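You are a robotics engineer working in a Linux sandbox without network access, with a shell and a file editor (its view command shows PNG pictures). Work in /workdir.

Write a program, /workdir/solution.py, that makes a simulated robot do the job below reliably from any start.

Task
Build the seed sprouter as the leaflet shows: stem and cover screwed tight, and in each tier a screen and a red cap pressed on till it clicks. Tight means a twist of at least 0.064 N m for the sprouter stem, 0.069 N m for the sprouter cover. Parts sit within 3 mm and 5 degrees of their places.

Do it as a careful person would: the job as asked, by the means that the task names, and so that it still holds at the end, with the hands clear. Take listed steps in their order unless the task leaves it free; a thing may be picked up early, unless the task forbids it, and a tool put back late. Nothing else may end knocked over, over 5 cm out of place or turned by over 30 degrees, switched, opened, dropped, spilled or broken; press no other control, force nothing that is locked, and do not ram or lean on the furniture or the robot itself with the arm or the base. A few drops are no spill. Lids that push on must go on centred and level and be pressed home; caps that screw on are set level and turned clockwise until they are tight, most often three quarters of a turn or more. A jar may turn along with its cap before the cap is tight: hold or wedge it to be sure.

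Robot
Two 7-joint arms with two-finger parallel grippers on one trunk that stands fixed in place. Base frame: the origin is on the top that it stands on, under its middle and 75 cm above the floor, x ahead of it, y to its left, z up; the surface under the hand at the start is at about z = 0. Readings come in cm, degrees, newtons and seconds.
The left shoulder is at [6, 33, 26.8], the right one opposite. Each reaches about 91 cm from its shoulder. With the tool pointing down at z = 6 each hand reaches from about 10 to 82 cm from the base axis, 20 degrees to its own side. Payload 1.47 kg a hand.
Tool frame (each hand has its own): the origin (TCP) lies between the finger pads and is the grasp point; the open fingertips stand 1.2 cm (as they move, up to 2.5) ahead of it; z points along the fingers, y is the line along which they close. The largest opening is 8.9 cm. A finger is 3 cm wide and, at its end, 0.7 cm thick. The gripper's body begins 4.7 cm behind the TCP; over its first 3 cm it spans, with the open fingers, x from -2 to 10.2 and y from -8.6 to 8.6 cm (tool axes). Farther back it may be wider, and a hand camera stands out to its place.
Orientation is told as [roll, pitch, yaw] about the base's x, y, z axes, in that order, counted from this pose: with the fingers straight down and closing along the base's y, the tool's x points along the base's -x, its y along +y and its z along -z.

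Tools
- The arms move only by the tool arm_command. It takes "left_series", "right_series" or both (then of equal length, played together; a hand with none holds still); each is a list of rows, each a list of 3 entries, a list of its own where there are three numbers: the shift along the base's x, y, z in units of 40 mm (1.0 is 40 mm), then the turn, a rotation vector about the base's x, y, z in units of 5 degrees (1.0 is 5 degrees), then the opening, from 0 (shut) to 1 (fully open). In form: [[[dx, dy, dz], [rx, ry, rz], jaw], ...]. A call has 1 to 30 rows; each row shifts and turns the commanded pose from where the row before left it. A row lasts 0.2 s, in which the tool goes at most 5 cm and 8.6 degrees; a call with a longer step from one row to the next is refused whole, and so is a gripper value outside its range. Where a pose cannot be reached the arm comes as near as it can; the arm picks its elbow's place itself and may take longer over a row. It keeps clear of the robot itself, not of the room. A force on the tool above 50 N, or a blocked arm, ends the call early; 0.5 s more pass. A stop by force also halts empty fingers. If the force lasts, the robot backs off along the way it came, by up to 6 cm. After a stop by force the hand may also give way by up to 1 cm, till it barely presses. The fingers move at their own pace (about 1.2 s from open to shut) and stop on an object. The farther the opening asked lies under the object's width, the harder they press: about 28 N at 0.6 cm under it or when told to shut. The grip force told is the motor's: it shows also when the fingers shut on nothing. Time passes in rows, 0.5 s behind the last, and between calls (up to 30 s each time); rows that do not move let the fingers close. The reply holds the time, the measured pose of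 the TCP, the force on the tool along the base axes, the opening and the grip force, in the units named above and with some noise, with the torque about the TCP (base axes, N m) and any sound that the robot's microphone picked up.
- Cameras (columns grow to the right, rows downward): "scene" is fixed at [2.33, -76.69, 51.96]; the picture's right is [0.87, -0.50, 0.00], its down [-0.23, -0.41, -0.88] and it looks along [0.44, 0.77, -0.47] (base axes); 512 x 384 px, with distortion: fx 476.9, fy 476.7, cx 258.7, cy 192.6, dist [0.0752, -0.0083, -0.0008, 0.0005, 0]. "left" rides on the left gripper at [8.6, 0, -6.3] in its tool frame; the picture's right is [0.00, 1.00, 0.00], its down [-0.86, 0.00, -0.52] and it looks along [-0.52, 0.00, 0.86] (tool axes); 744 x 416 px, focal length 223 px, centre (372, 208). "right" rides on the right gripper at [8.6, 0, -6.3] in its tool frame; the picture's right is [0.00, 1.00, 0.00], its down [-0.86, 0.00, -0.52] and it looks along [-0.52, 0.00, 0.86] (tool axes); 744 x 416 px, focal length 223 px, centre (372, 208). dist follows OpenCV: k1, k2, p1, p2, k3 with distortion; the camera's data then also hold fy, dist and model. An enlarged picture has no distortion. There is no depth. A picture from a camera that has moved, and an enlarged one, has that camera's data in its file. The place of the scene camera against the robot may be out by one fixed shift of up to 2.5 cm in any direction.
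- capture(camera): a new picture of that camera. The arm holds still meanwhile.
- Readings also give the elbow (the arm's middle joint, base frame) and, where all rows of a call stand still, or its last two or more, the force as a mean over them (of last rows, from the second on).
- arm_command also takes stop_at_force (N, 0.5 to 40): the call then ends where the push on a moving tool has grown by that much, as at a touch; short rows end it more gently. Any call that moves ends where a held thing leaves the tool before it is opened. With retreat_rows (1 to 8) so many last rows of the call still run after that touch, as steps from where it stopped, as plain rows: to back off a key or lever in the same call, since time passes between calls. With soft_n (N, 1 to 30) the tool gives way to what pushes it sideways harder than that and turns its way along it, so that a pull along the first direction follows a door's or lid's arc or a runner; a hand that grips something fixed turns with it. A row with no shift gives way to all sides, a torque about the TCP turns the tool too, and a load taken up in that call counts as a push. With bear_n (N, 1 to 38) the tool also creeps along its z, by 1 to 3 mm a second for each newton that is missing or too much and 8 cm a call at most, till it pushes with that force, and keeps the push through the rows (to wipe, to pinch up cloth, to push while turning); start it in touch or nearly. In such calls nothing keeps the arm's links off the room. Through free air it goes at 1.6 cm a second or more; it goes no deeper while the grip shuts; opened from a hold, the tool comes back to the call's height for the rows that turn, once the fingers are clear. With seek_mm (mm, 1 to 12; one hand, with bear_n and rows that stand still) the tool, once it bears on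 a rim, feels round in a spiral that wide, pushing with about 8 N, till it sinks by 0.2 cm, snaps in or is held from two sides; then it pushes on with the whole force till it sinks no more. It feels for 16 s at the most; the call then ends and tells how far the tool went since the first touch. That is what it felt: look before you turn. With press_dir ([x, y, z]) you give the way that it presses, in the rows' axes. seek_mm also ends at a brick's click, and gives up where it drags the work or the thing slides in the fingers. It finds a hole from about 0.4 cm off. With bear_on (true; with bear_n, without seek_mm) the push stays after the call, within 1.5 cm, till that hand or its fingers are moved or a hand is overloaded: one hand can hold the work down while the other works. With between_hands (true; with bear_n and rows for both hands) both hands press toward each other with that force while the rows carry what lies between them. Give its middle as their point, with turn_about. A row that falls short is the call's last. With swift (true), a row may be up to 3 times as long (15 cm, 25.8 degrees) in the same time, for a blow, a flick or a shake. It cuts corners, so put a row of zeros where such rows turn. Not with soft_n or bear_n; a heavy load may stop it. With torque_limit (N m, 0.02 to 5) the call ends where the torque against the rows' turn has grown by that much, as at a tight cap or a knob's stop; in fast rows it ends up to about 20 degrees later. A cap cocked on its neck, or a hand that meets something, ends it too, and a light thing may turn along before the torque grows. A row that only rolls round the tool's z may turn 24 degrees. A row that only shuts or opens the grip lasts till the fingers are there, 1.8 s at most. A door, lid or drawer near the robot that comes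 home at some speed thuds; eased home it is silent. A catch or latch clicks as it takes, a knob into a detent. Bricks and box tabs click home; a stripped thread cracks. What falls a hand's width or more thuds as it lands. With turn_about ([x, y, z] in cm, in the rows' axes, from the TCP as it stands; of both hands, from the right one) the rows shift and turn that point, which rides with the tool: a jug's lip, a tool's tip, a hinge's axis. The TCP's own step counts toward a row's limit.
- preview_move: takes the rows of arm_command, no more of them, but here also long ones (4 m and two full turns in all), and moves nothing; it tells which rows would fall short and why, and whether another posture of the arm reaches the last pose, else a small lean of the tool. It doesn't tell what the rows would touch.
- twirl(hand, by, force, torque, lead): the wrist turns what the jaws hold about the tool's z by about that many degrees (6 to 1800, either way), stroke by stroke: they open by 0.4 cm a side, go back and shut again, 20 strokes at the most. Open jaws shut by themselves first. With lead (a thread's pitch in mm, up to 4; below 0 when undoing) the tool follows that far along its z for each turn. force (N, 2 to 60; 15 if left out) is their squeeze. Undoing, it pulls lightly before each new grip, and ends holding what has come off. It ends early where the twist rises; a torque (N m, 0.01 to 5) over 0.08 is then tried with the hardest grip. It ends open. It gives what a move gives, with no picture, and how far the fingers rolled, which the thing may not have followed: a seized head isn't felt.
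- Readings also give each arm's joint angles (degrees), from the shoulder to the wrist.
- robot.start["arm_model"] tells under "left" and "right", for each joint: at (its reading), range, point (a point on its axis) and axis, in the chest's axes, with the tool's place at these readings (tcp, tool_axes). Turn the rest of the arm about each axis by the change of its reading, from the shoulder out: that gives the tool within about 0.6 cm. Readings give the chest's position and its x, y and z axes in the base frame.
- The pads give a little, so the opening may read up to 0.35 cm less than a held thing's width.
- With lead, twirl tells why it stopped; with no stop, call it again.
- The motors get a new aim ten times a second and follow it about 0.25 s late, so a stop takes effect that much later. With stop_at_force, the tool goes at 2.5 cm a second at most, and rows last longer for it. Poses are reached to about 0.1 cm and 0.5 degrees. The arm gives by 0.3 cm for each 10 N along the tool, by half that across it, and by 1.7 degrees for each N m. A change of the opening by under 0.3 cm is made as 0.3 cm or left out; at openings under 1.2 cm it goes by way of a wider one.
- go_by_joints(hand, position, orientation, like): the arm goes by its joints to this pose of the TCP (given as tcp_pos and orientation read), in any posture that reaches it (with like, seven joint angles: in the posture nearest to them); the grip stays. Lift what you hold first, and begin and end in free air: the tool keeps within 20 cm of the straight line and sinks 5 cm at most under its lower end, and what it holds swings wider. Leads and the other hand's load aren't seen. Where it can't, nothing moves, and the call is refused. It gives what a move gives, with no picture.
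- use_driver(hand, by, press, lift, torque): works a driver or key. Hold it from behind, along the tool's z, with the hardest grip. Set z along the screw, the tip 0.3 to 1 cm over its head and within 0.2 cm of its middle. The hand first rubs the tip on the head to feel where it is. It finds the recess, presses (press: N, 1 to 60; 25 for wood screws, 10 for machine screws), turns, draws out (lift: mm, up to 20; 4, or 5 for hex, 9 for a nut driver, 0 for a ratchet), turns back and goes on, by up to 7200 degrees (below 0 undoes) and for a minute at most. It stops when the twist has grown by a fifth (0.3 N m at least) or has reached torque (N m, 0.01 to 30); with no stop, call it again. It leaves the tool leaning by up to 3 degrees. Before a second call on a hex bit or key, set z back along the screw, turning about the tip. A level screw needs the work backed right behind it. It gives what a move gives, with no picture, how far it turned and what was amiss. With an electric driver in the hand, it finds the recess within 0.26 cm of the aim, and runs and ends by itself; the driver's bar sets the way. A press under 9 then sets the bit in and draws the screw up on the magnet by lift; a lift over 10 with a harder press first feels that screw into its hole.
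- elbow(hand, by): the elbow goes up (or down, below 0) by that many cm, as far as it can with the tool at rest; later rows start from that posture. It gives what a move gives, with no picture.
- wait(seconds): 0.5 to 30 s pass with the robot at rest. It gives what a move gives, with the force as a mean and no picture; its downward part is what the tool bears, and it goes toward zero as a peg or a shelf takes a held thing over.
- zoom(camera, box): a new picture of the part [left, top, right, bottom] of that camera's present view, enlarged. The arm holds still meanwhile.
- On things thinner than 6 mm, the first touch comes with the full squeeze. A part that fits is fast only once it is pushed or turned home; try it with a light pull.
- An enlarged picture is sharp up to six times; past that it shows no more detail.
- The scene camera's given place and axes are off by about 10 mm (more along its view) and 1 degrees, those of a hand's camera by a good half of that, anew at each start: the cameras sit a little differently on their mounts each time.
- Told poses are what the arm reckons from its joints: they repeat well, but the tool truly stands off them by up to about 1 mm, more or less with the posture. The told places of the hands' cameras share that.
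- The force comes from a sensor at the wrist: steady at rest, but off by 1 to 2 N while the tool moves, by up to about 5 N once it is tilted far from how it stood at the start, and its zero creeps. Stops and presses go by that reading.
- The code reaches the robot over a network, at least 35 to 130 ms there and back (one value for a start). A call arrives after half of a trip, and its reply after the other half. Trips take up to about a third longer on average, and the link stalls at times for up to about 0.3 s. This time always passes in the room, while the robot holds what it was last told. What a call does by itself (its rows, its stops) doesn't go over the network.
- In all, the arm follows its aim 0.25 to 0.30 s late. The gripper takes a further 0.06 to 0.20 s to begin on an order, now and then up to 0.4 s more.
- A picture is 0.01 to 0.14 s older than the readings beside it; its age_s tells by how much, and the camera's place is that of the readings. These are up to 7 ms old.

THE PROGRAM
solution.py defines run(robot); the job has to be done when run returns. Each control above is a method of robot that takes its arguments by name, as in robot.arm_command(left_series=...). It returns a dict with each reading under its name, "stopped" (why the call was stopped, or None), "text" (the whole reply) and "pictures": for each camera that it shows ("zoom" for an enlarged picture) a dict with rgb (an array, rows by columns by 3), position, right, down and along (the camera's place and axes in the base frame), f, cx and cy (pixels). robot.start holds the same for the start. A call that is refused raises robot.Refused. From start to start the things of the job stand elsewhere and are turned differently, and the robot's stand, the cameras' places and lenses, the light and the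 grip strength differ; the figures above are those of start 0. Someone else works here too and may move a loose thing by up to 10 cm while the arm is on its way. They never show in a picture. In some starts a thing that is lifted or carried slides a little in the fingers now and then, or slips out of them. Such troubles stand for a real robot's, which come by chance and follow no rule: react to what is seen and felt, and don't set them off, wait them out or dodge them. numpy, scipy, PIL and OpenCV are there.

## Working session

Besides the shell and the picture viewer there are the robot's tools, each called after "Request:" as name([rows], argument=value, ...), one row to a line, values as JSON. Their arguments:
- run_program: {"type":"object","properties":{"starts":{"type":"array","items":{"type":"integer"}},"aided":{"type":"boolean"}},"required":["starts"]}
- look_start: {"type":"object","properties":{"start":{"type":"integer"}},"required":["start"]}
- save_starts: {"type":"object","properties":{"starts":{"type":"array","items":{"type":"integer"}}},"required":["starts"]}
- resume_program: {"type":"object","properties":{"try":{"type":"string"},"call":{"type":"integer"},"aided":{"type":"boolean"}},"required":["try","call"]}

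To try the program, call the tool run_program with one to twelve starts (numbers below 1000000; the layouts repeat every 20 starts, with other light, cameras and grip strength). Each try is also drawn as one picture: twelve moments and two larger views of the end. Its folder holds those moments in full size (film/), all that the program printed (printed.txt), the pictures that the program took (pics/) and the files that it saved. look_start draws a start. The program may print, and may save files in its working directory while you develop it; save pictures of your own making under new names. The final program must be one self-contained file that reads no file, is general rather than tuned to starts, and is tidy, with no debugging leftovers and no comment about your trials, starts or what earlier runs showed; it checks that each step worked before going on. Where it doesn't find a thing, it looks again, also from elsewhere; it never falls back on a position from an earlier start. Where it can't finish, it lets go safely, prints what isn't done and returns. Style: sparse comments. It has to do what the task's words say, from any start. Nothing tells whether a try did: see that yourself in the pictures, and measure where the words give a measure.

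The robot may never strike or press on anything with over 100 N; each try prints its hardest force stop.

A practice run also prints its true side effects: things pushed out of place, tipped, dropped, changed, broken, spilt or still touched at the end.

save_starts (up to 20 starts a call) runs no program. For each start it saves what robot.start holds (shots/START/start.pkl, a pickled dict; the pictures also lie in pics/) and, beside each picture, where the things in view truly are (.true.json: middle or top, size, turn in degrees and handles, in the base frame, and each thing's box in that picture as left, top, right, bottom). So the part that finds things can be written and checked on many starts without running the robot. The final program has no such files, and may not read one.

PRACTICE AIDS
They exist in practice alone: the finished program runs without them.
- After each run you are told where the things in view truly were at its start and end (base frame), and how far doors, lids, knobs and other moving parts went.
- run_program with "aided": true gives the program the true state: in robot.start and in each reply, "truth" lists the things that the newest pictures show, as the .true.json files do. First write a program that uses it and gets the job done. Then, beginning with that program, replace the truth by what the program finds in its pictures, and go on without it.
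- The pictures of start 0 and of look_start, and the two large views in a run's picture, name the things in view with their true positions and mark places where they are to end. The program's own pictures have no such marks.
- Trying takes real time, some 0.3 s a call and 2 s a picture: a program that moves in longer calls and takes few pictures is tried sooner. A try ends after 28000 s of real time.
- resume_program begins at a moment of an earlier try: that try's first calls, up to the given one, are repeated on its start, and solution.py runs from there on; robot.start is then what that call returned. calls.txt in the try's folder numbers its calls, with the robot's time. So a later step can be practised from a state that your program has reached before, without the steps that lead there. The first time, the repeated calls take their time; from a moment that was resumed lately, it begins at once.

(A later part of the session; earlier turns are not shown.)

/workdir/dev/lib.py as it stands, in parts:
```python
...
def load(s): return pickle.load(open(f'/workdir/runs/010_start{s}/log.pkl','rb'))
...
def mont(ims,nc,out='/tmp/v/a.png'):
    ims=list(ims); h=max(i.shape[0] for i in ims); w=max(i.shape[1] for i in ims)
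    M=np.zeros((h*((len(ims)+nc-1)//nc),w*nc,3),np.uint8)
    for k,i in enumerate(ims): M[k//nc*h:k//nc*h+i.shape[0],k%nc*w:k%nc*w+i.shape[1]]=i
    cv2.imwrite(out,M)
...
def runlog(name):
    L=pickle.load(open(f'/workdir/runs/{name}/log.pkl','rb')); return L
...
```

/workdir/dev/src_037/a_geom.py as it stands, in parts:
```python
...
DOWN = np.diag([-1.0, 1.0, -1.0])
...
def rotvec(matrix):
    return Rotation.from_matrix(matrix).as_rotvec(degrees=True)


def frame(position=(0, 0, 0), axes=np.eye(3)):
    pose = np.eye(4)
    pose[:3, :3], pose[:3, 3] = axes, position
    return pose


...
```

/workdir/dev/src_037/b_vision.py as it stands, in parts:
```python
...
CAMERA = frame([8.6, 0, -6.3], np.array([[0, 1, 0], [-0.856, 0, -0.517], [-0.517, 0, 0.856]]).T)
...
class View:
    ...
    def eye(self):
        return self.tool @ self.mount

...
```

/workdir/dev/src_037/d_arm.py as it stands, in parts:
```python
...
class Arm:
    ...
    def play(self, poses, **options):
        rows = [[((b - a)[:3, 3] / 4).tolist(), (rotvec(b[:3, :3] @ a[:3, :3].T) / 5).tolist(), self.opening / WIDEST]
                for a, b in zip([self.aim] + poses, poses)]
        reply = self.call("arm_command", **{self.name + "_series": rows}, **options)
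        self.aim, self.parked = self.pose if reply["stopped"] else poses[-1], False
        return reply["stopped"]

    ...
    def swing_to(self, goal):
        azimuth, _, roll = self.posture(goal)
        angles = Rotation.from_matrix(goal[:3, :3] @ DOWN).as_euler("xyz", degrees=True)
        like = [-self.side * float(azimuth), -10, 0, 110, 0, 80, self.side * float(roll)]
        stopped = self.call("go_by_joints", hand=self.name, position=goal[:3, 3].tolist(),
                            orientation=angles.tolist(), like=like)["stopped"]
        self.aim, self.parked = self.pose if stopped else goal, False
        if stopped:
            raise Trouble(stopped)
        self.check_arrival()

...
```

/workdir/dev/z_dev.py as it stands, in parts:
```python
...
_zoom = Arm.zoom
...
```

```bash
cd /workdir && cat runs/038_start117/pics/000_right.json; echo; cat runs/038_start117/pics/000_left.json; echo; grep -n "go_by\|FIT" runs/038_start117/dev.txt | head -60 | cut -c1-170; python3 - <<'E'
exec(open('dev/lib.py').read())
L=runlog('038_start117')
for i,v in enumerate(L['views'][:30]): print(i,v['arm'],v['call'],v['tool'][:3,3], Rotation.from_matrix(v['tool'][:3,:3]@DOWN).as_euler('xyz',degrees=True), round(v['f'],1))
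E
```

```text
{"position": [29.74, -5.41, 38.26], "right": [-0.0002, 1.0, -0.0006], "down": [0.8564, 0.0005, 0.5163], "along": [0.5163, -0.0004, -0.8564], "f": 222.8, "cx": 372.0, "cy": 208.0, "age_s": 0.027}
{"position": [41.57, 39.89, 37.2], "right": [-0.006, 1.0, -0.0027], "down": [0.8562, 0.0066, 0.5166], "along": [0.5167, 0.0008, -0.8563], "f": 222.8, "cx": 372.0, "cy": 208.0, "age_s": 0.038}
1:   1    4.3   r go_by 0  [ 24.97 -54.97  34.95] [ 0.  -0.2 89.8] F [ 0.1 -0.2  0.2] w 8.87 q [-47. -36.  -1. 129.  -1.  87.  42.]
2:   2    7.2   l go_by 0  [35.98 25.21 31.82] [ -0.2  14.  -90.1] F [-0.2  0.   0. ] w 8.87 q [ 30. -29.  -4. 129. -14.  87. 118.]
3:   4    8.6   l go_by 0  [35.96  3.09 31.79] [  0.2  14.1 -89.9] F [-0.1 -0.1 -0.1] w 8.87 q [ 43.  -2.   7. 103.  -9.  90. 141.]
4:   6   11.5   l go_by 0  [24.98 55.   35.  ] [  0.1  -0.2 -90. ] F [ 0.  -0.1 -0.1] w 8.87 q [-48. -36.  -1. 129.  -0.  87.  41.]
5:   7   13.9   r go_by 0  [ 36.01 -25.11  31.75] [-0.1 14.1 90. ] F [-1.  -0.6  0.2] w 8.87 q [ 30. -29.  -4. 129. -15.  86. 118.]
6:   9   15.3   r go_by 0  [36.   -3.09 31.79] [-0.1 14.2 90.2] F [-0.7 -0.1  0.4] w 8.87 q [ 44.  -2.   6. 103.  -9.  90. 141.]
7:  11   22.4   r go_by 0  [ 35.99 -17.98  22.98] [ -0.1 -19.9  94.4] F [-0.2 -0.1 -0.6] w 8.87 q [-13. -33.  24. 146.  35.  68.  79.]
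8:  13   24.8   r go_by 0  [29.87  8.82 22.94] [  0.2  15.  119.7] F [-0.6 -0.3  0.5] w 8.87 q [ 63.   9.   3. 105. -13.  76. 131.]
9:  15   26.7   r go_by 0  [34.14  0.4  23.03] [ -0.1  27.9 179.5] F [-1.   0.2  0.8] w 8.87 q [ 59. -15.   0. 138. -33.  47.  81.]
10:  17   30.2   r go_by 0  [31.03 -6.93 23.  ] [  -0.2   21.9 -115.8] F [-0.1  0.1 -0.4] w 8.87 q [  7. -43.  32. 153.  42.  52. -52.]
11:  19   32.2   r go_by 0  [29.15  8.28 22.97] [ -0.2  -5.1 -55.6] F [-0.1  0.   0.3] w 8.87 q [ 54.   3.   9. 113.  -5.  67. -59.]
12:  21   34.8   r go_by 0  [37.52  0.41 23.01] [ 0.2 27.8 -0.4] F [ 0.2 -0.1 -0.8] w 8.87 q [  30.   15.    8.   97.   15.   90. -144.]
13:  22   34.8 FIT 0 calibrate base v [4] m 0.76 d [ 0.69 -2.26  0.16] turn 0.5 err [ 0.26 -1.85  0.16] true [35.0, 0.0, 3.0] yaw -90.0 tilt 0
14:  22   34.8 FIT 1 calibrate base v [5] m 0.41 d [ 1.34 -2.06  0.51] turn 1.1 err [ 0.86 -1.64  0.51] true [35.0, 0.0, 3.0] yaw -90.0 tilt 0
15:  22   34.8 FIT 2 calibrate base v [6] m 0.81 d [ 2.01 -0.67  1.51] turn 0.6 err [ 1.57 -0.24  1.51] true [35.0, 0.0, 3.0] yaw -90.0 tilt 0
16:  22   34.8 FIT 3 calibrate base v [7] m 0.79 d [1.5  0.66 1.38] turn 0.3 err [1.04 1.07 1.38] true [35.0, 0.0, 3.0] yaw -90.0 tilt 0
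17:  22   34.8 FIT 4 calibrate base v [8] m 0.80 d [-0.03  1.05  0.62] turn 0.4 err [-0.49  1.45  0.62] true [35.0, 0.0, 3.0] yaw -90.0 tilt 0
18:  22   34.8 FIT 5 calibrate base v [9] m 0.80 d [-0.42 -0.3   1.49] turn 0.5 err [-0.85  0.1   1.49] true [35.0, 0.0, 3.0] yaw -90.0 tilt 0
20:  23   40.1   r go_by 0  [ 24.98 -55.02  35.  ] [-0.1  0.1 90. ] F [-0.4 -0.2  0.5] w 8.87 q [-48. -36.  -1. 129.  -0.  87.  41.]
21:  24   42.5   l go_by 0  [28.95 25.15 31.83] [  0.   14.2 -90.1] F [ 0.4  0.3 -0.3] w 8.87 q [ 27. -42.   3. 137. -10.  92. 119.]
22:  26   44.8   l go_by 0  [29.1   3.32 31.81] [  0.3  14.  -89.7] F [ 0.   0.1 -0.2] w 8.87 q [ 48. -10.   8. 112.  -6.  90. 147.]
23:  28   48.5   l go_by 0  [25.02 55.03 35.04] [ -0.2  -0.1 -89.8] F [ 0.4  0.  -0.2] w 8.87 q [-48. -36.  -1. 129.  -0.  88.  42.]
24:  29   50.9   r go_by 0  [ 28.95 -25.1   31.76] [ 0.1 14.3 89.9] F [-0.6  0.1  0.2] w 8.87 q [ 27. -42.   3. 137. -10.  92. 120.]
25:  31   53.2   r go_by 0  [29.07 -3.3  31.79] [ 0.1 13.8 90.1] F [-0.7  0.   0.2] w 8.87 q [ 48. -10.   8. 112.  -6.  90. 146.]
26:  33   61.7   r go_by 0  [ 35.87 -19.85  22.98] [  0.  -20.   92.3] F [ 0.1 -0.1 -0.2] w 8.87 q [-18. -35.  25. 147.  37.  70.  76.]
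27:  35   64.4   r go_by 0  [30.76  7.05 23.  ] [  0.1  15.1 117.1] F [-0.8  0.   0.1] w 8.87 q [ 63.   7.   1. 107. -12.  75. 131.]
28:  37   66.4   r go_by 0  [34.81 -1.46 23.03] [  0.   28.1 177.1] F [-0.7  0.2  0.6] w 8.87 q [ 52. -17.   5. 140. -32.  47.  80.]
29:  39   69.9   r go_by 0  [31.37 -8.74 22.99] [  -0.2   21.9 -118.1] F [-0.3  0.1 -0.1] w 8.87 q [  6. -45.  31. 155.  42.  52. -52.]
30:  41   72.1   r go_by 0  [27.17 11.23 23.04] [ -0.2 -15.3 -58. ] F [-0.3 -0.3  0.2] w 8.87 q [ 72.  11.  -2. 102. -12.  77. -48.]
31:  43   74.9   r go_by 0  [38.2  -1.69 23.01] [-0.1 27.9 -2.9] F [ 0.1 -0.2 -0.5] w 8.87 q [  24.   14.   13.  100.   14.   89. -143.]
32:  44   74.9 FIT 6 calibrate base v [14] m 0.75 d [-0.02 -0.34  0.16] turn 0.5 err [ 0.17 -1.86  0.16] true [35.0, 0.0, 3.0] yaw -90.0 tilt 0
33:  44   74.9 FIT 7 calibrate base v [15] m 0.78 d [0.7  0.09 1.2 ] turn 0.5 err [ 0.89 -1.43  1.2 ] true [35.0, 0.0, 3.0] yaw -90.0 tilt 0
34:  44   74.9 FIT 8 calibrate base v [16] m 0.78 d [1.37 1.24 1.5 ] turn 0.5 err [ 1.55 -0.26  1.5 ] true [35.0, 0.0, 3.0] yaw -90.0 tilt 0
35:  44   74.9 FIT 9 calibrate base v [17] m 0.27 d [ 0.86  2.29 -1.33] turn 1.5 err [ 1.04  0.83 -1.33] true [35.0, 0.0, 3.0] yaw -90.0 tilt 0
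36:  44   74.9 FIT 10 calibrate base v [18] m 0.30 d [ 0.05  1.61 -0.96] turn 2.3 err [ 0.14  0.05 -0.96] true [35.0, 0.0, 3.0] yaw -90.0 tilt 0
37:  44   74.9 FIT 11 calibrate base v [19] m 0.80 d [-1.04  1.67  1.51] turn 0.5 err [-0.86  0.13  1.51] true [35.0, 0.0, 3.0] yaw -90.0 tilt 0
39:  45   80.2   r go_by 0  [ 24.95 -55.04  34.97] [ 0.1  0.1 90. ] F [ 0.2 -0.1 -0.2] w 8.87 q [-49. -36.   0. 129.  -0.  87.  41.]
40:  46   81.7   l go_by 0  [36.42 18.3  22.99] [  0.1 -19.8 -93.4] F [0.1 0.1 0.1] w 8.87 q [-14. -32.  24. 146.  35.  68.  79.]
41:  48   84.3   l go_by 0  [30.73 -8.48 22.97] [   0.    15.2 -118.5] F [ 0.1  0.  -0.5] w 8.87 q [ 64.   9.   1. 105. -13.  76. 131.]
42:  50   86.2   l go_by 0  [34.92  0.01 22.98] [   0.2   28.1 -178.5] F [-0.4 -0.4 -0.6] w 8.87 q [ 59. -15.  -1. 138. -34.  47.  81.]
43:  52   89.8   l go_by 0  [31.7   7.25 23.02] [ -0.1  21.9 116.5] F [0.1 0.  0.1] w 8.87 q [  6. -42.  32. 153.  42.  51. -52.]
44:  54   91.8   l go_by 0  [30.05 -8.09 23.05] [ 0.2 -5.2 56.4] F [ 0.2  0.5 -0.3] w 8.87 q [ 53.   3.   9. 112.  -5.  67. -60.]
45:  56   94.3   l go_by 0  [38.31  0.02 23.01] [ 0.1 27.9  1.7] F [0.1 0.4 0.1] w 8.87 q [  32.   16.    5.   97.   16.   90. -144.]
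46:  57   94.3 FIT 12 calibrate base v [20] m 0.73 d [-0.61  0.72  0.32] turn 0.4 err [-0.26  0.68  0.32] true [35.0, 0.0, 3.0] yaw -90.0 tilt 0
47:  57   94.3 FIT 13 calibrate base v [21] m 0.69 d [-0.48  0.56  0.72] turn 0.4 err [-0.13  0.5   0.72] true [35.0, 0.0, 3.0] yaw -90.0 tilt 0
48:  57   94.3 FIT 14 calibrate base v [22] m 0.71 d [-0.05  0.42  0.73] turn 0.4 err [0.28 0.37 0.73] true [35.0, 0.0, 3.0] yaw -90.0 tilt 0
49:  57   94.3 FIT 15 calibrate base v [23] m 0.77 d [ 0.16 -0.14  0.74] turn 0.3 err [ 0.48 -0.17  0.74] true [35.0, 0.0, 3.0] yaw -90.0 tilt 0
50:  57   94.3 FIT 16 calibrate base v [24] m 0.77 d [-0.38 -0.65  0.46] turn 0.4 err [-0.05 -0.68  0.46] true [35.0, 0.0, 3.0] yaw -90.0 tilt 0
51:  57   94.3 FIT 17 calibrate base v [25] m 0.78 d [-0.58 -0.4   0.77] turn 0.8 err [-0.22 -0.43  0.77] true [35.0, 0.0, 3.0] yaw -90.0 tilt 0
56:  58  106.0   l go_by 0  [24.92 55.   34.99] [  0.3   0.  -90.1] F [ 0.5 -0.2 -0.3] w 8.87 q [-48. -36.  -1. 129.  -0.  87.  41.]
57:  59  109.2   r go_by 0  [49.62 -0.31 22.96] [   0.1   22.  -149.9] F [-0.7 -0.8  0.3] w 8.87 q [ 29.   1.   8. 124.  -5.  34.  11.]
58:  60  109.2 FIT 18 inspect stem v [26] m 0.84 d [ 0.04 -0.03  0.1 ] turn 0.1 err [ 0.36 -0.08  0.12] true [49.5, 0.0, 6.0] yaw -90.0 tilt 0
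60:  61  111.1   r go_by 0  [49.9  -0.14 23.04] [  0.   -0.1 180. ] F [-0.5 -0.4  0.1] w 8.87 q [35. 15.  2. 98. -0. 68. 37.]
63:  64  117.4 FIT 19 pick stem v [27] m 0.83 d [-0.05  0.   -0.01] turn 0.1 err [ 0.31 -0.07  0.1 ] true [49.5, 0.0, 6.0] yaw -90.0 tilt 0
70:  70  130.5   r go_by 0  [35.02 -0.01 22.97] [  0.2   0.1 138.9] F [-0.2 -0.3 -0.1] w 1.39 q [ 42.  -6.   7. 123.   1.  63.  89.]
72:  72  134.3 FIT 20 sight_stack base v [28] m 0.74 d [0.28 0.01 0.04] turn 0.2 err [ 0.31 -0.02  0.06] true [35.0, 0.0, 3.0] yaw -90.0 tilt 0
73:  73  134.3 FIT 21 in_hand stem v [29] m 0.72 d [0.11 0.19 0.1 ] turn 0.2 err [ 0.31 -0.03  0.03] true [34.8, 0.2, 12.6] yaw -131.0 tilt 0
89:  86  167.3   r go_by 0  [ 24.99 -55.01  35.03] [-0.2  0.1 89.9] F [-0.1 -0.1  0.1] w 2.99 q [-48. -36.  -1. 129.  -1.  87.  42.]
90:  87  169.6   l go_by 0  [35.98 25.12 31.82] [  0.1  13.9 -89.9] F [ 0.2  0.2 -0.1] w 8.87 q [ 30. -29.  -4. 129. -14.  86. 118.]
91:  89  171.8   l go_by 0  [36.05  3.22 31.78] [  0.1  14.  -90.1] F [0.2 0.2 0. ] w 8.87 q [ 44.  -2.   6. 104.  -9.  89. 141.]
0 left 3 [36.009 25.191 31.821] [ -0.271  13.967 -90.009] 373.3
1 left 5 [35.98   3.132 31.81 ] [  0.084  13.973 -89.824] 373.3
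2 right 8 [ 36.377 -25.555  31.833] [-0.049 14.111 90.069] 373.3
3 right 10 [36.341 -3.573 31.847] [-0.039 14.163 90.283] 373.3
4 right 12 [ 36.358 -18.234  22.853] [ -0.118 -20.007  94.508] 1053.1
5 right 14 [30.419  8.41  23.029] [  0.269  14.91  119.808] 520.6
6 right 16 [34.914  0.338 23.21 ] [ -0.094  27.88  179.541] 648.0
7 right 18 [31.546 -6.579 23.158] [  -0.232   21.887 -115.803] 590.2
8 right 20 [29.33   8.558 22.932] [ -0.23   -5.052 -55.615] 772.2
9 right 22 [37.478  0.405 23.201] [ 0.154 27.869 -0.391] 643.5
10 left 25 [29.007 25.161 31.824] [ -0.085  14.106 -90.034] 373.3
11 left 27 [29.11   3.323 31.829] [  0.236  13.981 -89.633] 373.3
12 right 30 [ 29.317 -25.55   31.841] [ 0.186 14.213 89.941] 373.3
13 right 32 [29.412 -3.705 31.877] [ 0.12  13.83  90.208] 373.3
14 right 34 [ 36.224 -20.153  22.849] [  0.056 -19.988  92.295] 1041.2
15 right 36 [31.296  6.668 23.082] [  0.145  15.056 117.121] 523.6
16 right 38 [35.551 -1.527 23.189] [  0.045  28.012 177.3  ] 648.0
17 right 40 [31.945 -8.409 23.125] [  -0.209   21.814 -118.066] 590.2
18 right 42 [27.37  11.447 22.91 ] [ -0.233 -15.23  -57.884] 926.7
19 right 44 [38.121 -1.676 23.165] [-0.047 27.935 -2.849] 639.1
20 left 47 [36.441 18.29  22.941] [ -0.133 -19.942 -93.274] 1053.1
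21 left 49 [30.753 -8.473 22.969] [   0.011   15.081 -118.478] 520.6
22 left 51 [34.942 -0.015 22.982] [   0.172   27.972 -178.367] 648.0
23 left 53 [31.701  7.208 23.015] [  0.004  21.917 116.587] 590.2
24 left 55 [30.052 -8.092 23.053] [ 0.219 -5.12  56.469] 778.7
25 left 57 [38.323  0.006 23.014] [-0.046 27.949  1.543] 643.5
26 right 60 [50.363 -0.165 23.128] [   0.116   21.987 -149.804] 1323.8
27 right 64 [50.565 -0.103 15.324] [   0.042   -0.229 -179.941] 858.0
28 right 72 [35.642 -0.289 15.528] [  0.225   0.078 138.972] 509.2
29 right 73 [35.643 -0.288 15.539] [  0.221   0.076 138.969] 441.3
```

```bash
cd /workdir && cat > dev/told.py <<'E'
exec(open('/workdir/dev/lib.py').read())
import re,json
def told(name):
    L=runlog(name); txt=open(f'/workdir/runs/{name}/dev.txt').read().split('\n')
    rd={}
    for l in txt:
        m=re.match(r'\s*(\d+)\s+[\d.]+\s+([lr]) (go_by|arm_c).*?\[([^\]]+)\] \[([^\]]+)\] F',l)
        if m: rd[int(m[1])]=(m[2],np.array(m[4].split(),float),np.array(m[5].split(),float))
    out=[]
    for h in ('left','right'):
        A=[];b=[];an=[]
        for v in L['views']:
            r=rd.get(v['call']-1)
            if v['arm']!=h or r is None or r[0]!=h[0]: continue
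            R=v['tool'][:3,:3]; A.append(np.c_[np.eye(3),R]); b.append(v['tool'][:3,3]-r[1])
            an.append(rotvec((Rotation.from_euler('xyz',r[2],degrees=True).as_matrix()@DOWN).T@R))
        A=np.concatenate(A); b=np.concatenate(b)
        x=np.linalg.lstsq(A,b,rcond=None)[0]
        out.append(f"{h[0]} base {x[:3].round(2)} tool {x[3:].round(2)} rms {np.std(b-A@x):.3f} raw {np.sqrt(np.mean(b**2)):.3f} ang {np.mean(an,0).round(2)}")
    return out
for n in sys.argv[1:]:
    n=os.path.basename(n)
    try: print(n,*told(n),sep='\n   ')
    except Exception as e: print(n,'ERR',e)
E
python3 dev/told.py runs/038* runs/036* runs/035*
```

```text
038_start101
   l base [ 0.18 -0.01  0.1 ] tool [ 0.17 -0.    0.08] rms 0.016 raw 0.154 ang [-0.03 -0.05  0.04]
   r base [ 0.03 -0.01  0.  ] tool [ 0.02 -0.01 -0.02] rms 0.018 raw 0.031 ang [-0.02 -0.01  0.04]
038_start117
   l base [ 0.01 -0.01 -0.01] tool [ 0.01  0.02 -0.01] rms 0.019 raw 0.024 ang [ 0.07 -0.05 -0.05]
   r base [ 0.36 -0.03  0.21] tool [0.36 0.01 0.22] rms 0.020 raw 0.348 ang [-0.01 -0.02 -0.06]
036_start64
   l base [ 0.   -0.   -0.03] tool [ 0.02  0.01 -0.02] rms 0.017 raw 0.021 ang [ 0.01 -0.02 -0.08]
   r base [-0.14  0.01  0.17] tool [-0.09 -0.    0.17] rms 0.018 raw 0.097 ang [ 0.03 -0.01 -0.05]
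036_start65
   l base [-0.02  0.   -0.01] tool [ 0.02  0.   -0.02] rms 0.017 raw 0.025 ang [ 0.   -0.01 -0.03]
   r base [ 0.04 -0.01  0.  ] tool [ 0.02  0.   -0.02] rms 0.018 raw 0.034 ang [ 0.   -0.03 -0.01]
036_start66
   l base [-0.   -0.03 -0.03] tool [ 0.02  0.01 -0.02] rms 0.015 raw 0.025 ang [ 0.01 -0.01 -0.09]
   r base [ 0.02 -0.02 -0.04] tool [ 0.02  0.01 -0.02] rms 0.017 raw 0.028 ang [ 0.02 -0.01 -0.09]
036_start67
   l base [ 0.03  0.01 -0.04] tool [ 0.02  0.   -0.03] rms 0.018 raw 0.028 ang [ 0.01 -0.01 -0.04]
   r base [ 0.03 -0.   -0.02] tool [ 0.02 -0.   -0.01] rms 0.017 raw 0.024 ang [ 0.01 -0.02 -0.04]
036_start68
   l base [ 0.03  0.01 -0.  ] tool [ 0.02 -0.   -0.01] rms 0.016 raw 0.027 ang [ 0.   -0.02 -0.01]
   r base [ 0.01  0.02 -0.  ] tool [0.02 0.   0.  ] rms 0.016 raw 0.024 ang [ 0.03 -0.01  0.01]
036_start69
   l base [0.05 0.   0.01] tool [ 0.02  0.   -0.01] rms 0.017 raw 0.042 ang [ 0.01 -0.02 -0.01]
   r base [0.02 0.02 0.03] tool [ 0.02 -0.   -0.  ] rms 0.017 raw 0.034 ang [ 0.01 -0.   -0.  ]
036_start70
   l base [ 0.03  0.01 -0.02] tool [ 0.02 -0.   -0.01] rms 0.020 raw 0.031 ang [-0.02 -0.01  0.08]
   r base [ 0.02 -0.    0.04] tool [ 0.01 -0.02 -0.  ] rms 0.020 raw 0.037 ang [-0.03 -0.02  0.1 ]
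036_start71
   l base [ 0.   -0.01 -0.03] tool [ 0.02  0.   -0.02] rms 0.017 raw 0.020 ang [ 0.01 -0.01 -0.02]
   r base [ 0.03  0.   -0.04] tool [ 0.02  0.01 -0.02] rms 0.016 raw 0.028 ang [ 0.02  0.01 -0.03]
036_start72
   l base [ 0.01  0.01 -0.01] tool [ 0.02 -0.   -0.02] rms 0.017 raw 0.022 ang [-0.01  0.    0.03]
   r base [ 0.02 -0.01 -0.03] tool [ 0.02 -0.   -0.02] rms 0.019 raw 0.026 ang [-0.02 -0.01  0.02]
036_start73
   l base [ 0.02  0.   -0.03] tool [ 0.02 -0.   -0.02] rms 0.019 raw 0.026 ang [-0.01 -0.01  0.04]
   r base [ 0.04 -0.02  0.  ] tool [ 0.02 -0.   -0.  ] rms 0.015 raw 0.034 ang [-0.02 -0.    0.02]
035_start61
   l base [ 0.04  0.   -0.02] tool [ 0.01  0.   -0.01] rms 0.018 raw 0.029 ang [ 0.   -0.01 -0.01]
   r base [ 0.01 -0.02 -0.02] tool [ 0.02 -0.   -0.01] rms 0.017 raw 0.022 ang [ 0.01 -0.04  0.01]
035_start62
   l base [ 0.02 -0.   -0.03] tool [ 0.02  0.01 -0.02] rms 0.015 raw 0.023 ang [ 0.01 -0.   -0.08]
   r base [ 0.   -0.01  0.01] tool [ 0.02  0.01 -0.  ] rms 0.015 raw 0.022 ang [ 0.02 -0.01 -0.07]
035_start63
   l base [ 0.01  0.03 -0.03] tool [ 0.02  0.01 -0.02] rms 0.017 raw 0.029 ang [ 0.03 -0.   -0.01]
   r base [0.   0.03 0.01] tool [ 0.02  0.   -0.02] rms 0.017 raw 0.031 ang [ 0.02 -0.01 -0.01]
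```

```bash
cd /workdir && ls shots | tr '\n' ' '; python3 - <<'E'
exec(open('dev/lib.py').read())
for s in sorted(os.listdir('shots'),key=int):
    st=pickle.load(open(f'shots/{s}/start.pkl','rb'))
    o=[]
    for h in ('left','right'):
        R=Rotation.from_euler('xyz',st[h+'_orientation'],degrees=True).as_matrix()@DOWN
        p=st['pictures'][h]
        ax=np.transpose([p[a] for a in ('right','down','along')])
        o.append((np.array(p['position'])-(frame(st[h+'_tcp_pos'],R)@CAMERA)[:3,3]).round(2)); o.append(rotvec((R@CAMERA[:3,:3]).T@ax).round(1)); o.append(p['f'])
    print(s,*o)
print(st.keys()); print(st['text'][:1500]); print(st['arm_model']['left'].keys())
E
```

```text
0 1 10 11 12 13 14 15 16 17 18 19 2 3 4 5 6 7 8 9 0 [-0.04 -0.02 -0.03] [-0.  0. -0.] 222.8 [-0.01  0.08  0.04] [-0.  0.  0.] 222.8
1 [-0.05 -0.   -0.01] [0.1 0.  0. ] 222.8 [-0.01  0.08  0.03] [ 0.  -0.1  0. ] 222.8
2 [-0.    0.01 -0.06] [ 0.  -0.2  0. ] 222.8 [-0.13 -0.07  0.  ] [ 0.  -0.1  0. ] 222.8
3 [-0.03 -0.01 -0.05] [-0.1 -0.  -0. ] 222.8 [0.03 0.06 0.01] [-0. -0. -0.] 222.8
4 [-0.03  0.01 -0.03] [-0.  -0.1 -0. ] 222.8 [0.06 0.01 0.  ] [ 0.  -0.1  0. ] 222.8
5 [ 0.01  0.   -0.05] [-0.  -0.   0.1] 222.8 [-0.   -0.07  0.  ] [-0.  -0.1  0.1] 222.8
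6 [-0.05  0.02 -0.01] [-0.  0.  0.] 222.8 [0.04 0.06 0.03] [-0. -0.  0.] 222.8
7 [-0.01 -0.02 -0.01] [-0.  -0.  -0.1] 222.8 [-0.02  0.1   0.  ] [-0.1  0.  -0.1] 222.8
8 [-0.03  0.01 -0.04] [0.1 0.1 0. ] 222.8 [0.04 0.01 0.02] [ 0.1  0.1 -0.1] 222.8
9 [-0.04 -0.01 -0.04] [-0. -0. -0.] 222.8 [0.01 0.05 0.01] [ 0.  -0.  -0.1] 222.8
10 [ 0.02  0.01 -0.03] [-0.1  0.  -0. ] 222.8 [-0.07  0.02  0.02] [-0.1 -0.  -0. ] 222.8
11 [-0.02 -0.02 -0.06] [ 0.   0.  -0.1] 222.8 [-0.01  0.1   0.01] [ 0.   0.  -0.1] 222.8
12 [ 0.02  0.   -0.04] [ 0.1 -0.   0.1] 222.8 [-0.1  -0.03  0.  ] [0. 0. 0.] 222.8
13 [-0.06 -0.01 -0.04] [-0. -0. -0.] 222.8 [-0.01  0.12  0.03] [ 0. -0. -0.] 222.8
14 [-0.04  0.04  0.01] [-0.1  0.  -0. ] 222.8 [ 0.05 -0.04  0.  ] [-0.1  0.1 -0. ] 222.8
15 [-0.04 -0.02 -0.04] [-0.   0.   0.2] 222.8 [ 0.04 -0.06 -0.  ] [0.  0.1 0.1] 222.8
16 [-0.05 -0.01 -0.04] [0.  0.1 0.1] 222.8 [0.03 0.05 0.02] [0.  0.1 0.1] 222.8
17 [-0.01 -0.   -0.02] [-0.   0.1 -0. ] 222.8 [-0.11 -0.04  0.01] [-0.1  0.   0. ] 222.8
18 [ 0.    0.01 -0.06] [-0.1 -0.   0. ] 222.8 [-0.06 -0.09  0.04] [-0.  -0.   0.1] 222.8
19 [-0.03  0.   -0.01] [-0. -0. -0.] 222.8 [0.01 0.07 0.03] [-0.   0.  -0.1] 222.8
dict_keys(['stopped', 'text', 'time', 'left_tcp_pos', 'left_orientation', 'left_contact_force', 'left_torque', 'left_grip_width', 'left_finger_force', 'left_joint angles', 'left_elbow', 'right_tcp_pos', 'right_orientation', 'right_contact_force', 'right_torque', 'right_grip_width', 'right_finger_force', 'right_joint angles', 'right_elbow', 'chest position', 'chest axes', 'pictures', 'arm_model'])
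time: 0.0
left_tcp_pos: [37.04, 33.77, 30.56]
left_orientation: [0.0, 0.0, 0.0]
left_contact_force: [0.0, 0.0, 0.0]
left_torque: [0.0, 0.0, 0.0]
left_grip_width: 8.88
left_finger_force: 0.1
left_joint angles: [-49.8, -42.7, 34.3, 133.0, 22.6, 84.8, 154.6]
left_elbow: [-2.52, 18.3, 51.3]
right_tcp_pos: [39.05, -3.12, 30.01]
right_orientation: [0.0, 0.0, -0.1]
right_contact_force: [0.0, 0.0, 0.0]
right_torque: [0.0, 0.0, 0.0]
right_grip_width: 8.88
right_finger_force: 0.0
right_joint angles: [38.1, -6.5, 3.8, 112.2, 0.5, 74.3, -138.2]
right_elbow: [7.29, -31.59, 56.51]
chest position: [-0.01, 0.01, 26.79]
chest axes: [[1.0, -0.0002, 0.0], [0.0002, 1.0, 0.0], [0.0, 0.0, 1.0]]
dict_keys(['at', 'range', 'point', 'axis', 'slides', 'tcp', 'tool_axes'])
```

Request:
save_starts(starts=[117,101,64,65,200,201,202,203,204,205,206,207,208,209,210,211,212,213,214,215])

```text
shots/117: start.pkl, pics/000_scene.true.json, pics/000_right.true.json, pics/000_left.true.json
shots/101: start.pkl, pics/000_scene.true.json, pics/000_right.true.json, pics/000_left.true.json
shots/64: start.pkl, pics/000_scene.true.json, pics/000_right.true.json, pics/000_left.true.json
shots/65: start.pkl, pics/000_scene.true.json, pics/000_right.true.json, pics/000_left.true.json
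shots/200: start.pkl, pics/000_scene.true.json, pics/000_right.true.json, pics/000_left.true.json
shots/201: start.pkl, pics/000_scene.true.json, pics/000_right.true.json, pics/000_left.true.json
shots/202: start.pkl, pics/000_scene.true.json, pics/000_right.true.json, pics/000_left.true.json
shots/203: start.pkl, pics/000_scene.true.json, pics/000_right.true.json, pics/000_left.true.json
shots/204: start.pkl, pics/000_scene.true.json, pics/000_right.true.json, pics/000_left.true.json
shots/205: start.pkl, pics/000_scene.true.json, pics/000_right.true.json, pics/000_left.true.json
shots/206: start.pkl, pics/000_scene.true.json, pics/000_right.true.json, pics/000_left.true.json
shots/207: start.pkl, pics/000_scene.true.json, pics/000_right.true.json, pics/000_left.true.json
shots/208: start.pkl, pics/000_scene.true.json, pics/000_right.true.json, pics/000_left.true.json
shots/209: start.pkl, pics/000_scene.true.json, pics/000_right.true.json, pics/000_left.true.json
shots/210: start.pkl, pics/000_scene.true.json, pics/000_right.true.json, pics/000_left.true.json
shots/211: start.pkl, pics/000_scene.true.json, pics/000_right.true.json, pics/000_left.true.json
shots/212: start.pkl, pics/000_scene.true.json, pics/000_right.true.json, pics/000_left.true.json
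shots/213: start.pkl, pics/000_scene.true.json, pics/000_right.true.json, pics/000_left.true.json
shots/214: start.pkl, pics/000_scene.true.json, pics/000_right.true.json, pics/000_left.true.json
shots/215: start.pkl, pics/000_scene.true.json, pics/000_right.true.json, pics/000_left.true.json
```

```bash
cd /workdir && python3 - <<'E'
exec(open('dev/lib.py').read())
for s in sorted(os.listdir('shots'),key=int):
    if int(s)<17: continue
    st=pickle.load(open(f'shots/{s}/start.pkl','rb'))
    o=[]
    for h in ('left','right'):
        R=Rotation.from_euler('xyz',st[h+'_orientation'],degrees=True).as_matrix()@DOWN
        p=st['pictures'][h]
        ax=np.transpose([p[a] for a in ('right','down','along')])
        o.append((np.array(p['position'])-(frame(st[h+'_tcp_pos'],R)@CAMERA)[:3,3]).round(2)); o.append(rotvec((R@CAMERA[:3,:3]).T@ax).round(1)); o.append(p['f'])
    print(s,*o, st['chest position'])
E
python3 dev/told.py runs/0[23]?_start* 2>/dev/null | grep -B2 -E "raw 0\.(0[6-9]|[1-9])" | grep -v "^--" | head -60
```

```text
17 [-0.01 -0.   -0.02] [-0.   0.1 -0. ] 222.8 [-0.11 -0.04  0.01] [-0.1  0.   0. ] 222.8 [-0.02, 0.0, 26.79]
18 [ 0.    0.01 -0.06] [-0.1 -0.   0. ] 222.8 [-0.06 -0.09  0.04] [-0.  -0.   0.1] 222.8 [-0.01, 0.01, 26.79]
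19 [-0.03  0.   -0.01] [-0. -0. -0.] 222.8 [0.01 0.07 0.03] [-0.   0.  -0.1] 222.8 [-0.01, 0.01, 26.79]
64 [ 0.01  0.   -0.03] [ 0.1  0.1 -0. ] 222.8 [ 0.03 -0.04 -0.18] [ 0.2  0.1 -0.1] 222.8 [-0.0, 0.01, 26.79]
65 [ 0.01 -0.03 -0.04] [ 0.  -0.1 -0. ] 222.8 [-0.04  0.07  0.  ] [-0. -0. -0.] 222.8 [-0.01, -0.0, 26.8]
101 [-0.19 -0.03 -0.15] [ 0.  -0.1  0. ] 222.8 [-0.02  0.09 -0.  ] [-0.1 -0.1 -0. ] 222.8 [0.01, 0.01, 26.81]
117 [-0.    0.01 -0.05] [ 0.  -0.  -0.1] 222.8 [-0.45 -0.04 -0.19] [ 0. -0. -0.] 222.8 [0.0, 0.0, 26.78]
200 [-0.05  0.01 -0.08] [ 0. -0.  0.] 222.8 [0.1  0.02 0.04] [ 0.1 -0.1  0.1] 222.8 [0.02, -0.01, 26.8]
201 [ 0.   -0.03 -0.02] [ 0. -0.  0.] 222.8 [-0.04  0.1   0.  ] [0. 0. 0.] 222.8 [0.03, 0.01, 26.78]
202 [-0.03 -0.02 -0.03] [-0.  -0.1 -0.1] 222.8 [-0.08  0.05  0.01] [-0.  -0.1 -0. ] 222.8 [-0.0, 0.01, 26.8]
203 [-0.04 -0.04 -0.03] [ 0.   0.1 -0.1] 222.8 [-0.07  0.06  0.03] [ 0.   0.1 -0.1] 222.8 [-0.0, -0.01, 26.8]
204 [ 0.    0.   -0.02] [ 0.1 -0.  -0. ] 222.8 [-0.1  -0.03 -0.02] [0. 0. 0.] 222.8 [0.01, -0.02, 26.82]
205 [-0.03  0.   -0.04] [ 0.  -0.   0.1] 222.8 [ 0.07  0.12 -0.15] [ 0. -0.  0.] 222.8 [0.01, -0.01, 26.8]
206 [-0.02  0.   -0.05] [-0.  -0.   0.1] 222.8 [ 0.01 -0.09  0.03] [ 0.  -0.   0.1] 222.8 [0.0, 0.01, 26.81]
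207 [ 0.01 -0.02 -0.02] [-0.  0. -0.] 222.8 [-0.12  0.   -0.01] [-0.  0. -0.] 222.8 [-0.02, -0.0, 26.81]
208 [-0.03  0.   -0.03] [-0. -0.  0.] 222.8 [-0.03  0.06  0.01] [-0. -0. -0.] 222.8 [-0.0, -0.01, 26.78]
209 [ 0.02 -0.04 -0.07] [-0.  -0.  -0.1] 222.8 [-0.12  0.03  0.01] [ 0.  -0.  -0.1] 222.8 [-0.02, 0.0, 26.79]
210 [ 0.02  0.01 -0.03] [ 0.   0.1 -0.1] 222.8 [-0.03 -0.08  0.  ] [ 0.  0. -0.] 222.8 [-0.01, -0.0, 26.81]
211 [-0.02 -0.02 -0.03] [-0.   0.  -0.1] 222.8 [-0.07  0.1   0.02] [ 0.  0. -0.] 222.8 [0.01, 0.02, 26.81]
212 [-0.03 -0.01 -0.04] [-0.1 -0.1  0. ] 222.8 [-0.03  0.1   0.02] [-0.1 -0.1 -0. ] 222.8 [-0.01, -0.01, 26.79]
213 [-0.01 -0.   -0.05] [-0.1  0.  -0.1] 222.8 [-0.12  0.05  0.02] [-0.1 -0.1 -0.1] 222.8 [-0.0, -0.01, 26.81]
214 [-0.04  0.01 -0.06] [-0.1  0.1 -0.1] 222.8 [ 0.05 -0.03  0.  ] [-0.1  0.1 -0.1] 222.8 [-0.01, -0.0, 26.81]
215 [-0.07  0.01 -0.03] [ 0.  -0.1  0.1] 222.8 [0.06 0.   0.02] [ 0.  0. -0.] 222.8 [0.0, -0.01, 26.81]
036_start64
   l base [ 0.   -0.   -0.03] tool [ 0.02  0.01 -0.02] rms 0.017 raw 0.021 ang [ 0.01 -0.02 -0.08]
   r base [-0.14  0.01  0.17] tool [-0.09 -0.    0.17] rms 0.018 raw 0.097 ang [ 0.03 -0.01 -0.05]
037_start119 ERR [Errno 2] No such file or directory: '/workdir/runs/037_start119/log.pkl'
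038_start101
   l base [ 0.18 -0.01  0.1 ] tool [ 0.17 -0.    0.08] rms 0.016 raw 0.154 ang [-0.03 -0.05  0.04]
038_start117
   l base [ 0.01 -0.01 -0.01] tool [ 0.01  0.02 -0.01] rms 0.019 raw 0.024 ang [ 0.07 -0.05 -0.05]
   r base [ 0.36 -0.03  0.21] tool [0.36 0.01 0.22] rms 0.020 raw 0.348 ang [-0.01 -0.02 -0.06]
```

```bash
cd /workdir && awk '{print $1,$2,$4}' runs/037_start101/calls.txt | sed -n '150,260p' | tr '\n' ';' | sed 's/arm_command/a/g; s/go_by_joints/g/g'; echo; ls runs/037_start101/pics/*.png | wc -l; ls runs/037_start101/pics/ | grep png | tr '\n' ' '
```

```text
150 329.5 a;151 331.3 a;152 333.8 g;153 335.4 a;154 335.4 zoom;155 335.8 zoom;156 339.0 g;157 339.0 zoom;158 340.4 a;159 340.5 zoom;160 343.6 g;161 345.2 a;162 352.9 a;163 353.0 zoom;164 354.1 a;165 357.1 a;166 358.5 a;167 360.1 a;168 362.3 a;169 364.2 g;170 370.2 a;171 372.0 a;172 374.7 g;173 379.7 a;174 379.8 zoom;175 380.8 a;176 386.6 a;177 388.4 a;178 389.8 a;179 391.0 a;180 392.6 a;181 394.0 a;182 395.2 a;183 397.0 g;184 398.4 a;185 399.4 a;186 401.4 a;187 403.6 g;188 403.7 zoom;189 405.8 g;190 405.9 zoom;191 407.7 a;192 410.4 g;193 412.8 g;194 412.8 zoom;195 415.0 g;196 415.0 zoom;197 427.0 g;198 427.1 zoom;199 427.5 zoom;200 428.7 g;201 428.7 zoom;202 430.1 a;203 430.2 zoom;204 432.1 g;205 432.2 zoom;206 433.6 a;207 433.7 zoom;208 437.7 g;209 439.3 a;210 446.7 a;211 446.8 zoom;212 447.8 a;213 450.8 a;214 452.2 a;215 453.8 a;216 456.2 a;217 460.2 g;218 463.3 g;219 463.4 zoom;220 465.6 g;221 465.7 zoom;222 467.5 a;223 471.1 g;224 473.4 g;225 473.5 zoom;226 475.7 g;227 475.8 zoom;228 484.7 g;229 484.8 zoom;230 485.2 zoom;231 486.9 g;232 486.9 zoom;233 488.4 a;234 488.4 zoom;235 491.4 g;236 495.7 g;237 495.8 zoom;238 497.2 a;239 497.2 zoom;240 501.1 g;241 502.7 a;242 510.1 a;243 510.1 zoom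;244 511.2 a;245 514.2 a;246 515.8 a;247 517.4 a;248 520.6 a;249 522.2 a;250 528.0 g;251 528.1 zoom;252 529.7 g;253 529.8 zoom;254 532.5 g;255 534.8 g;256 534.9 zoom;257 536.5 g;258 536.6 zoom;259 544.0 g;260 544.0 zoom;
107
000_left.png 000_right.png 000_scene.png 004_zoom.png 006_zoom.png 010_zoom.png 012_zoom.png 015_zoom.png 017_zoom.png 019_zoom.png 022_zoom.png 025_zoom.png 027_zoom.png 031_zoom.png 033_zoom.png 036_zoom.png 038_zoom.png 041_zoom.png 043_zoom.png 047_zoom.png 052_zoom.png 063_zoom.png 064_zoom.png 125_zoom.png 126_zoom.png 130_zoom.png 135_zoom.png 144_zoom.png 146_zoom.png 156_zoom.png 157_zoom.png 161_zoom.png 166_zoom.png 174_zoom.png 177_zoom.png 187_zoom.png 188_zoom.png 190_zoom.png 192_zoom.png 197_zoom.png 209_zoom.png 224_zoom.png 226_zoom.png 230_zoom.png 233_zoom.png 235_zoom.png 236_zoom.png 238_zoom.png 240_zoom.png 242_zoom.png 244_zoom.png 249_zoom.png 258_zoom.png 260_zoom.png 264_zoom.png 266_zoom.png 268_zoom.png 269_zoom.png 271_zoom.png 274_zoom.png 277_zoom.png 279_zoom.png 283_zoom.png 292_zoom.png 294_zoom.png 297_zoom.png 299_zoom.png 302_zoom.png 303_zoom.png 305_zoom.png 307_zoom.png 309_zoom.png 311_zoom.png 315_zoom.png 324_zoom.png 326_zoom.png 330_zoom.png 332_zoom.png 334_zoom.png 335_zoom.png 337_zoom.png 340_zoom.png 343_zoom.png 345_zoom.png 349_zoom.png 358_zoom.png 360_zoom.png 363_zoom.png 365_zoom.png 367_zoom.png 368_zoom.png 370_zoom.png 372_zoom.png 374_zoom.png 377_zoom.png 381_zoom.png 389_zoom.png 391_zoom.png 396_zoom.png 398_zoom.png 400_zoom.png 401_zoom.png 403_zoom.png 405_zoom.png 407_zoom.png 409_zoom.png 413_zoom.png 
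```

View /workdir/runs/037_start101/film.png

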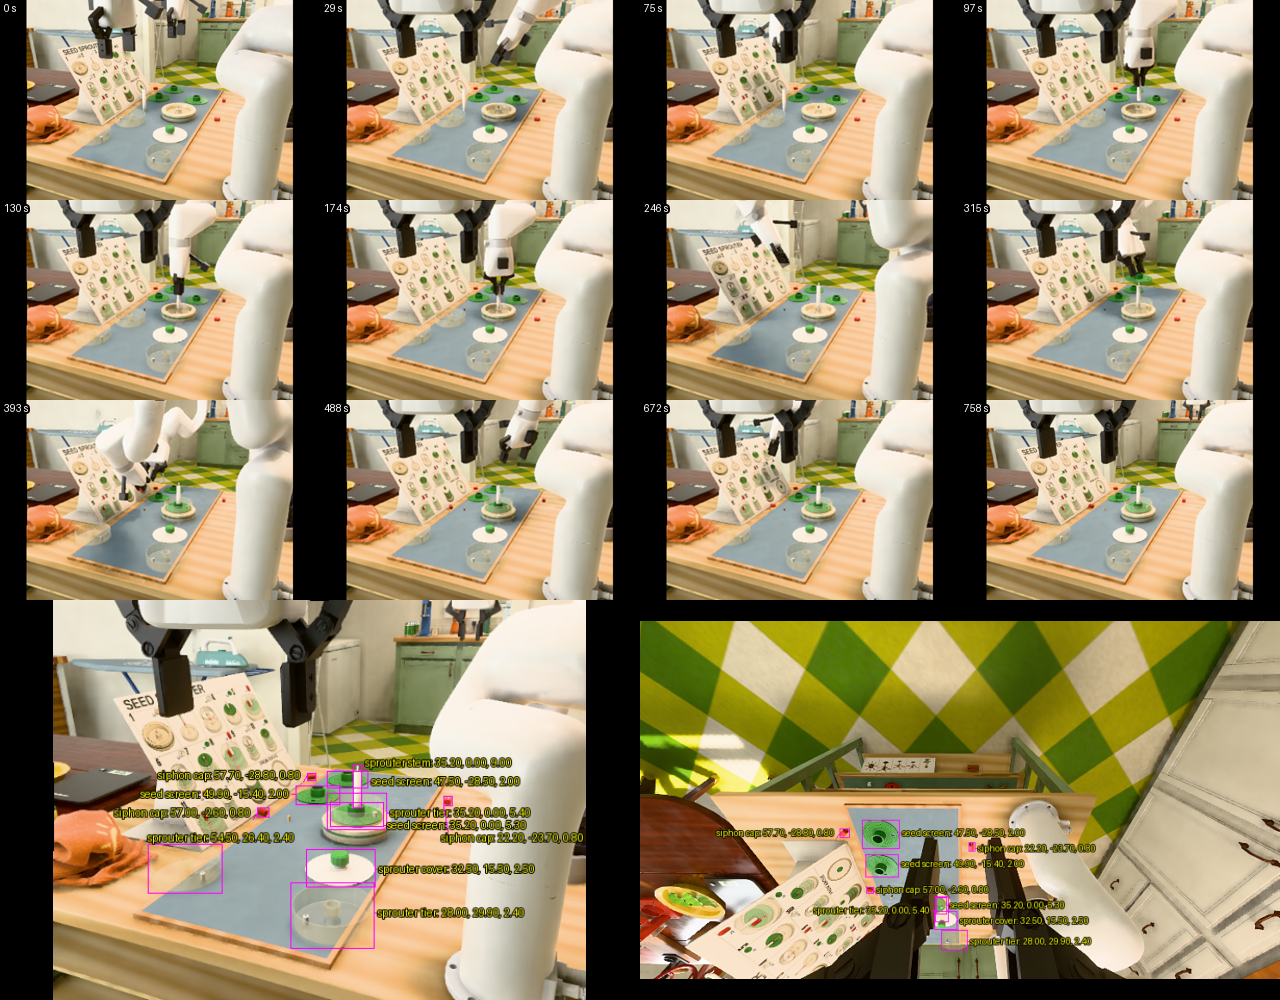

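```bash
cd /workdir && python3 - <<'E'
exec(open('dev/lib.py').read())
ims=[]
for n in ('209','242','244','249','277','279','283','315','349'):
    im=cv2.imread(f'runs/037_start101/pics/{n}_zoom.png'); k=480/max(im.shape[:2]); im=cv2.resize(im,None,fx=k,fy=k); cv2.putText(im,n,(4,16),0,.5,(0,255,255),1); ims.append(im)
mont(ims,3)
E
for n in 242 244 249 283 315 349 381 413; do cat runs/037_start101/pics/${n}_zoom.json; echo; done
```

```text
{"position": [54.91, 4.61, 32.02], "right": [0.8673, -0.4978, -0.001], "down": [-0.4909, -0.8558, 0.163], "along": [-0.082, -0.141, -0.9867], "f": 1323.8, "cx": 164.0, "cy": 213.9, "age_s": 0.025}
{"position": [63.64, -0.45, 32.02], "right": [0.865, -0.5019, -0.0002], "down": [-0.4951, -0.8535, 0.163], "along": [-0.082, -0.1408, -0.9866], "f": 1323.8, "cx": 585.9, "cy": 208.0, "age_s": 0.031}
{"position": [47.57, 2.2, 12.96], "right": [0.4003, 0.9164, -0.003], "down": [0.7848, -0.3412, 0.5175], "along": [0.4731, -0.2096, -0.8557], "f": 1323.8, "cx": 366.1, "cy": -5.9, "age_s": 0.042}
{"position": [47.28, -0.28, 12.79], "right": [0.1509, 0.9886, -0.0005], "down": [0.8459, -0.1289, 0.5175], "along": [0.5116, -0.0785, -0.8557], "f": 1305.2, "cx": 357.4, "cy": 87.9, "age_s": 0.031}
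{"position": [47.85, 1.81, 12.94], "right": [0.402, 0.9156, -0.0006], "down": [0.7835, -0.3437, 0.5177], "along": [0.4738, -0.2087, -0.8555], "f": 1323.8, "cx": 366.1, "cy": 0.0, "age_s": 0.024}
{"position": [47.8, -6.38, 12.77], "right": [-0.3838, 0.9234, -0.0031], "down": [0.7912, 0.3306, 0.5144], "along": [0.476, 0.195, -0.8576], "f": 1287.1, "cx": 357.6, "cy": 109.8, "age_s": 0.044}
{"position": [48.22, 2.01, 12.87], "right": [0.5445, 0.8387, -0.003], "down": [0.7167, -0.4634, 0.5212], "along": [0.4357, -0.2859, -0.8535], "f": 1323.8, "cx": 348.2, "cy": -29.7, "age_s": 0.036}
{"position": [47.82, 0.3, 12.92], "right": [0.3546, 0.9351, -0.0052], "down": [0.8016, -0.301, 0.5166], "along": [0.4815, -0.1874, -0.8563], "f": 1323.8, "cx": 360.1, "cy": -17.8, "age_s": 0.028}
```

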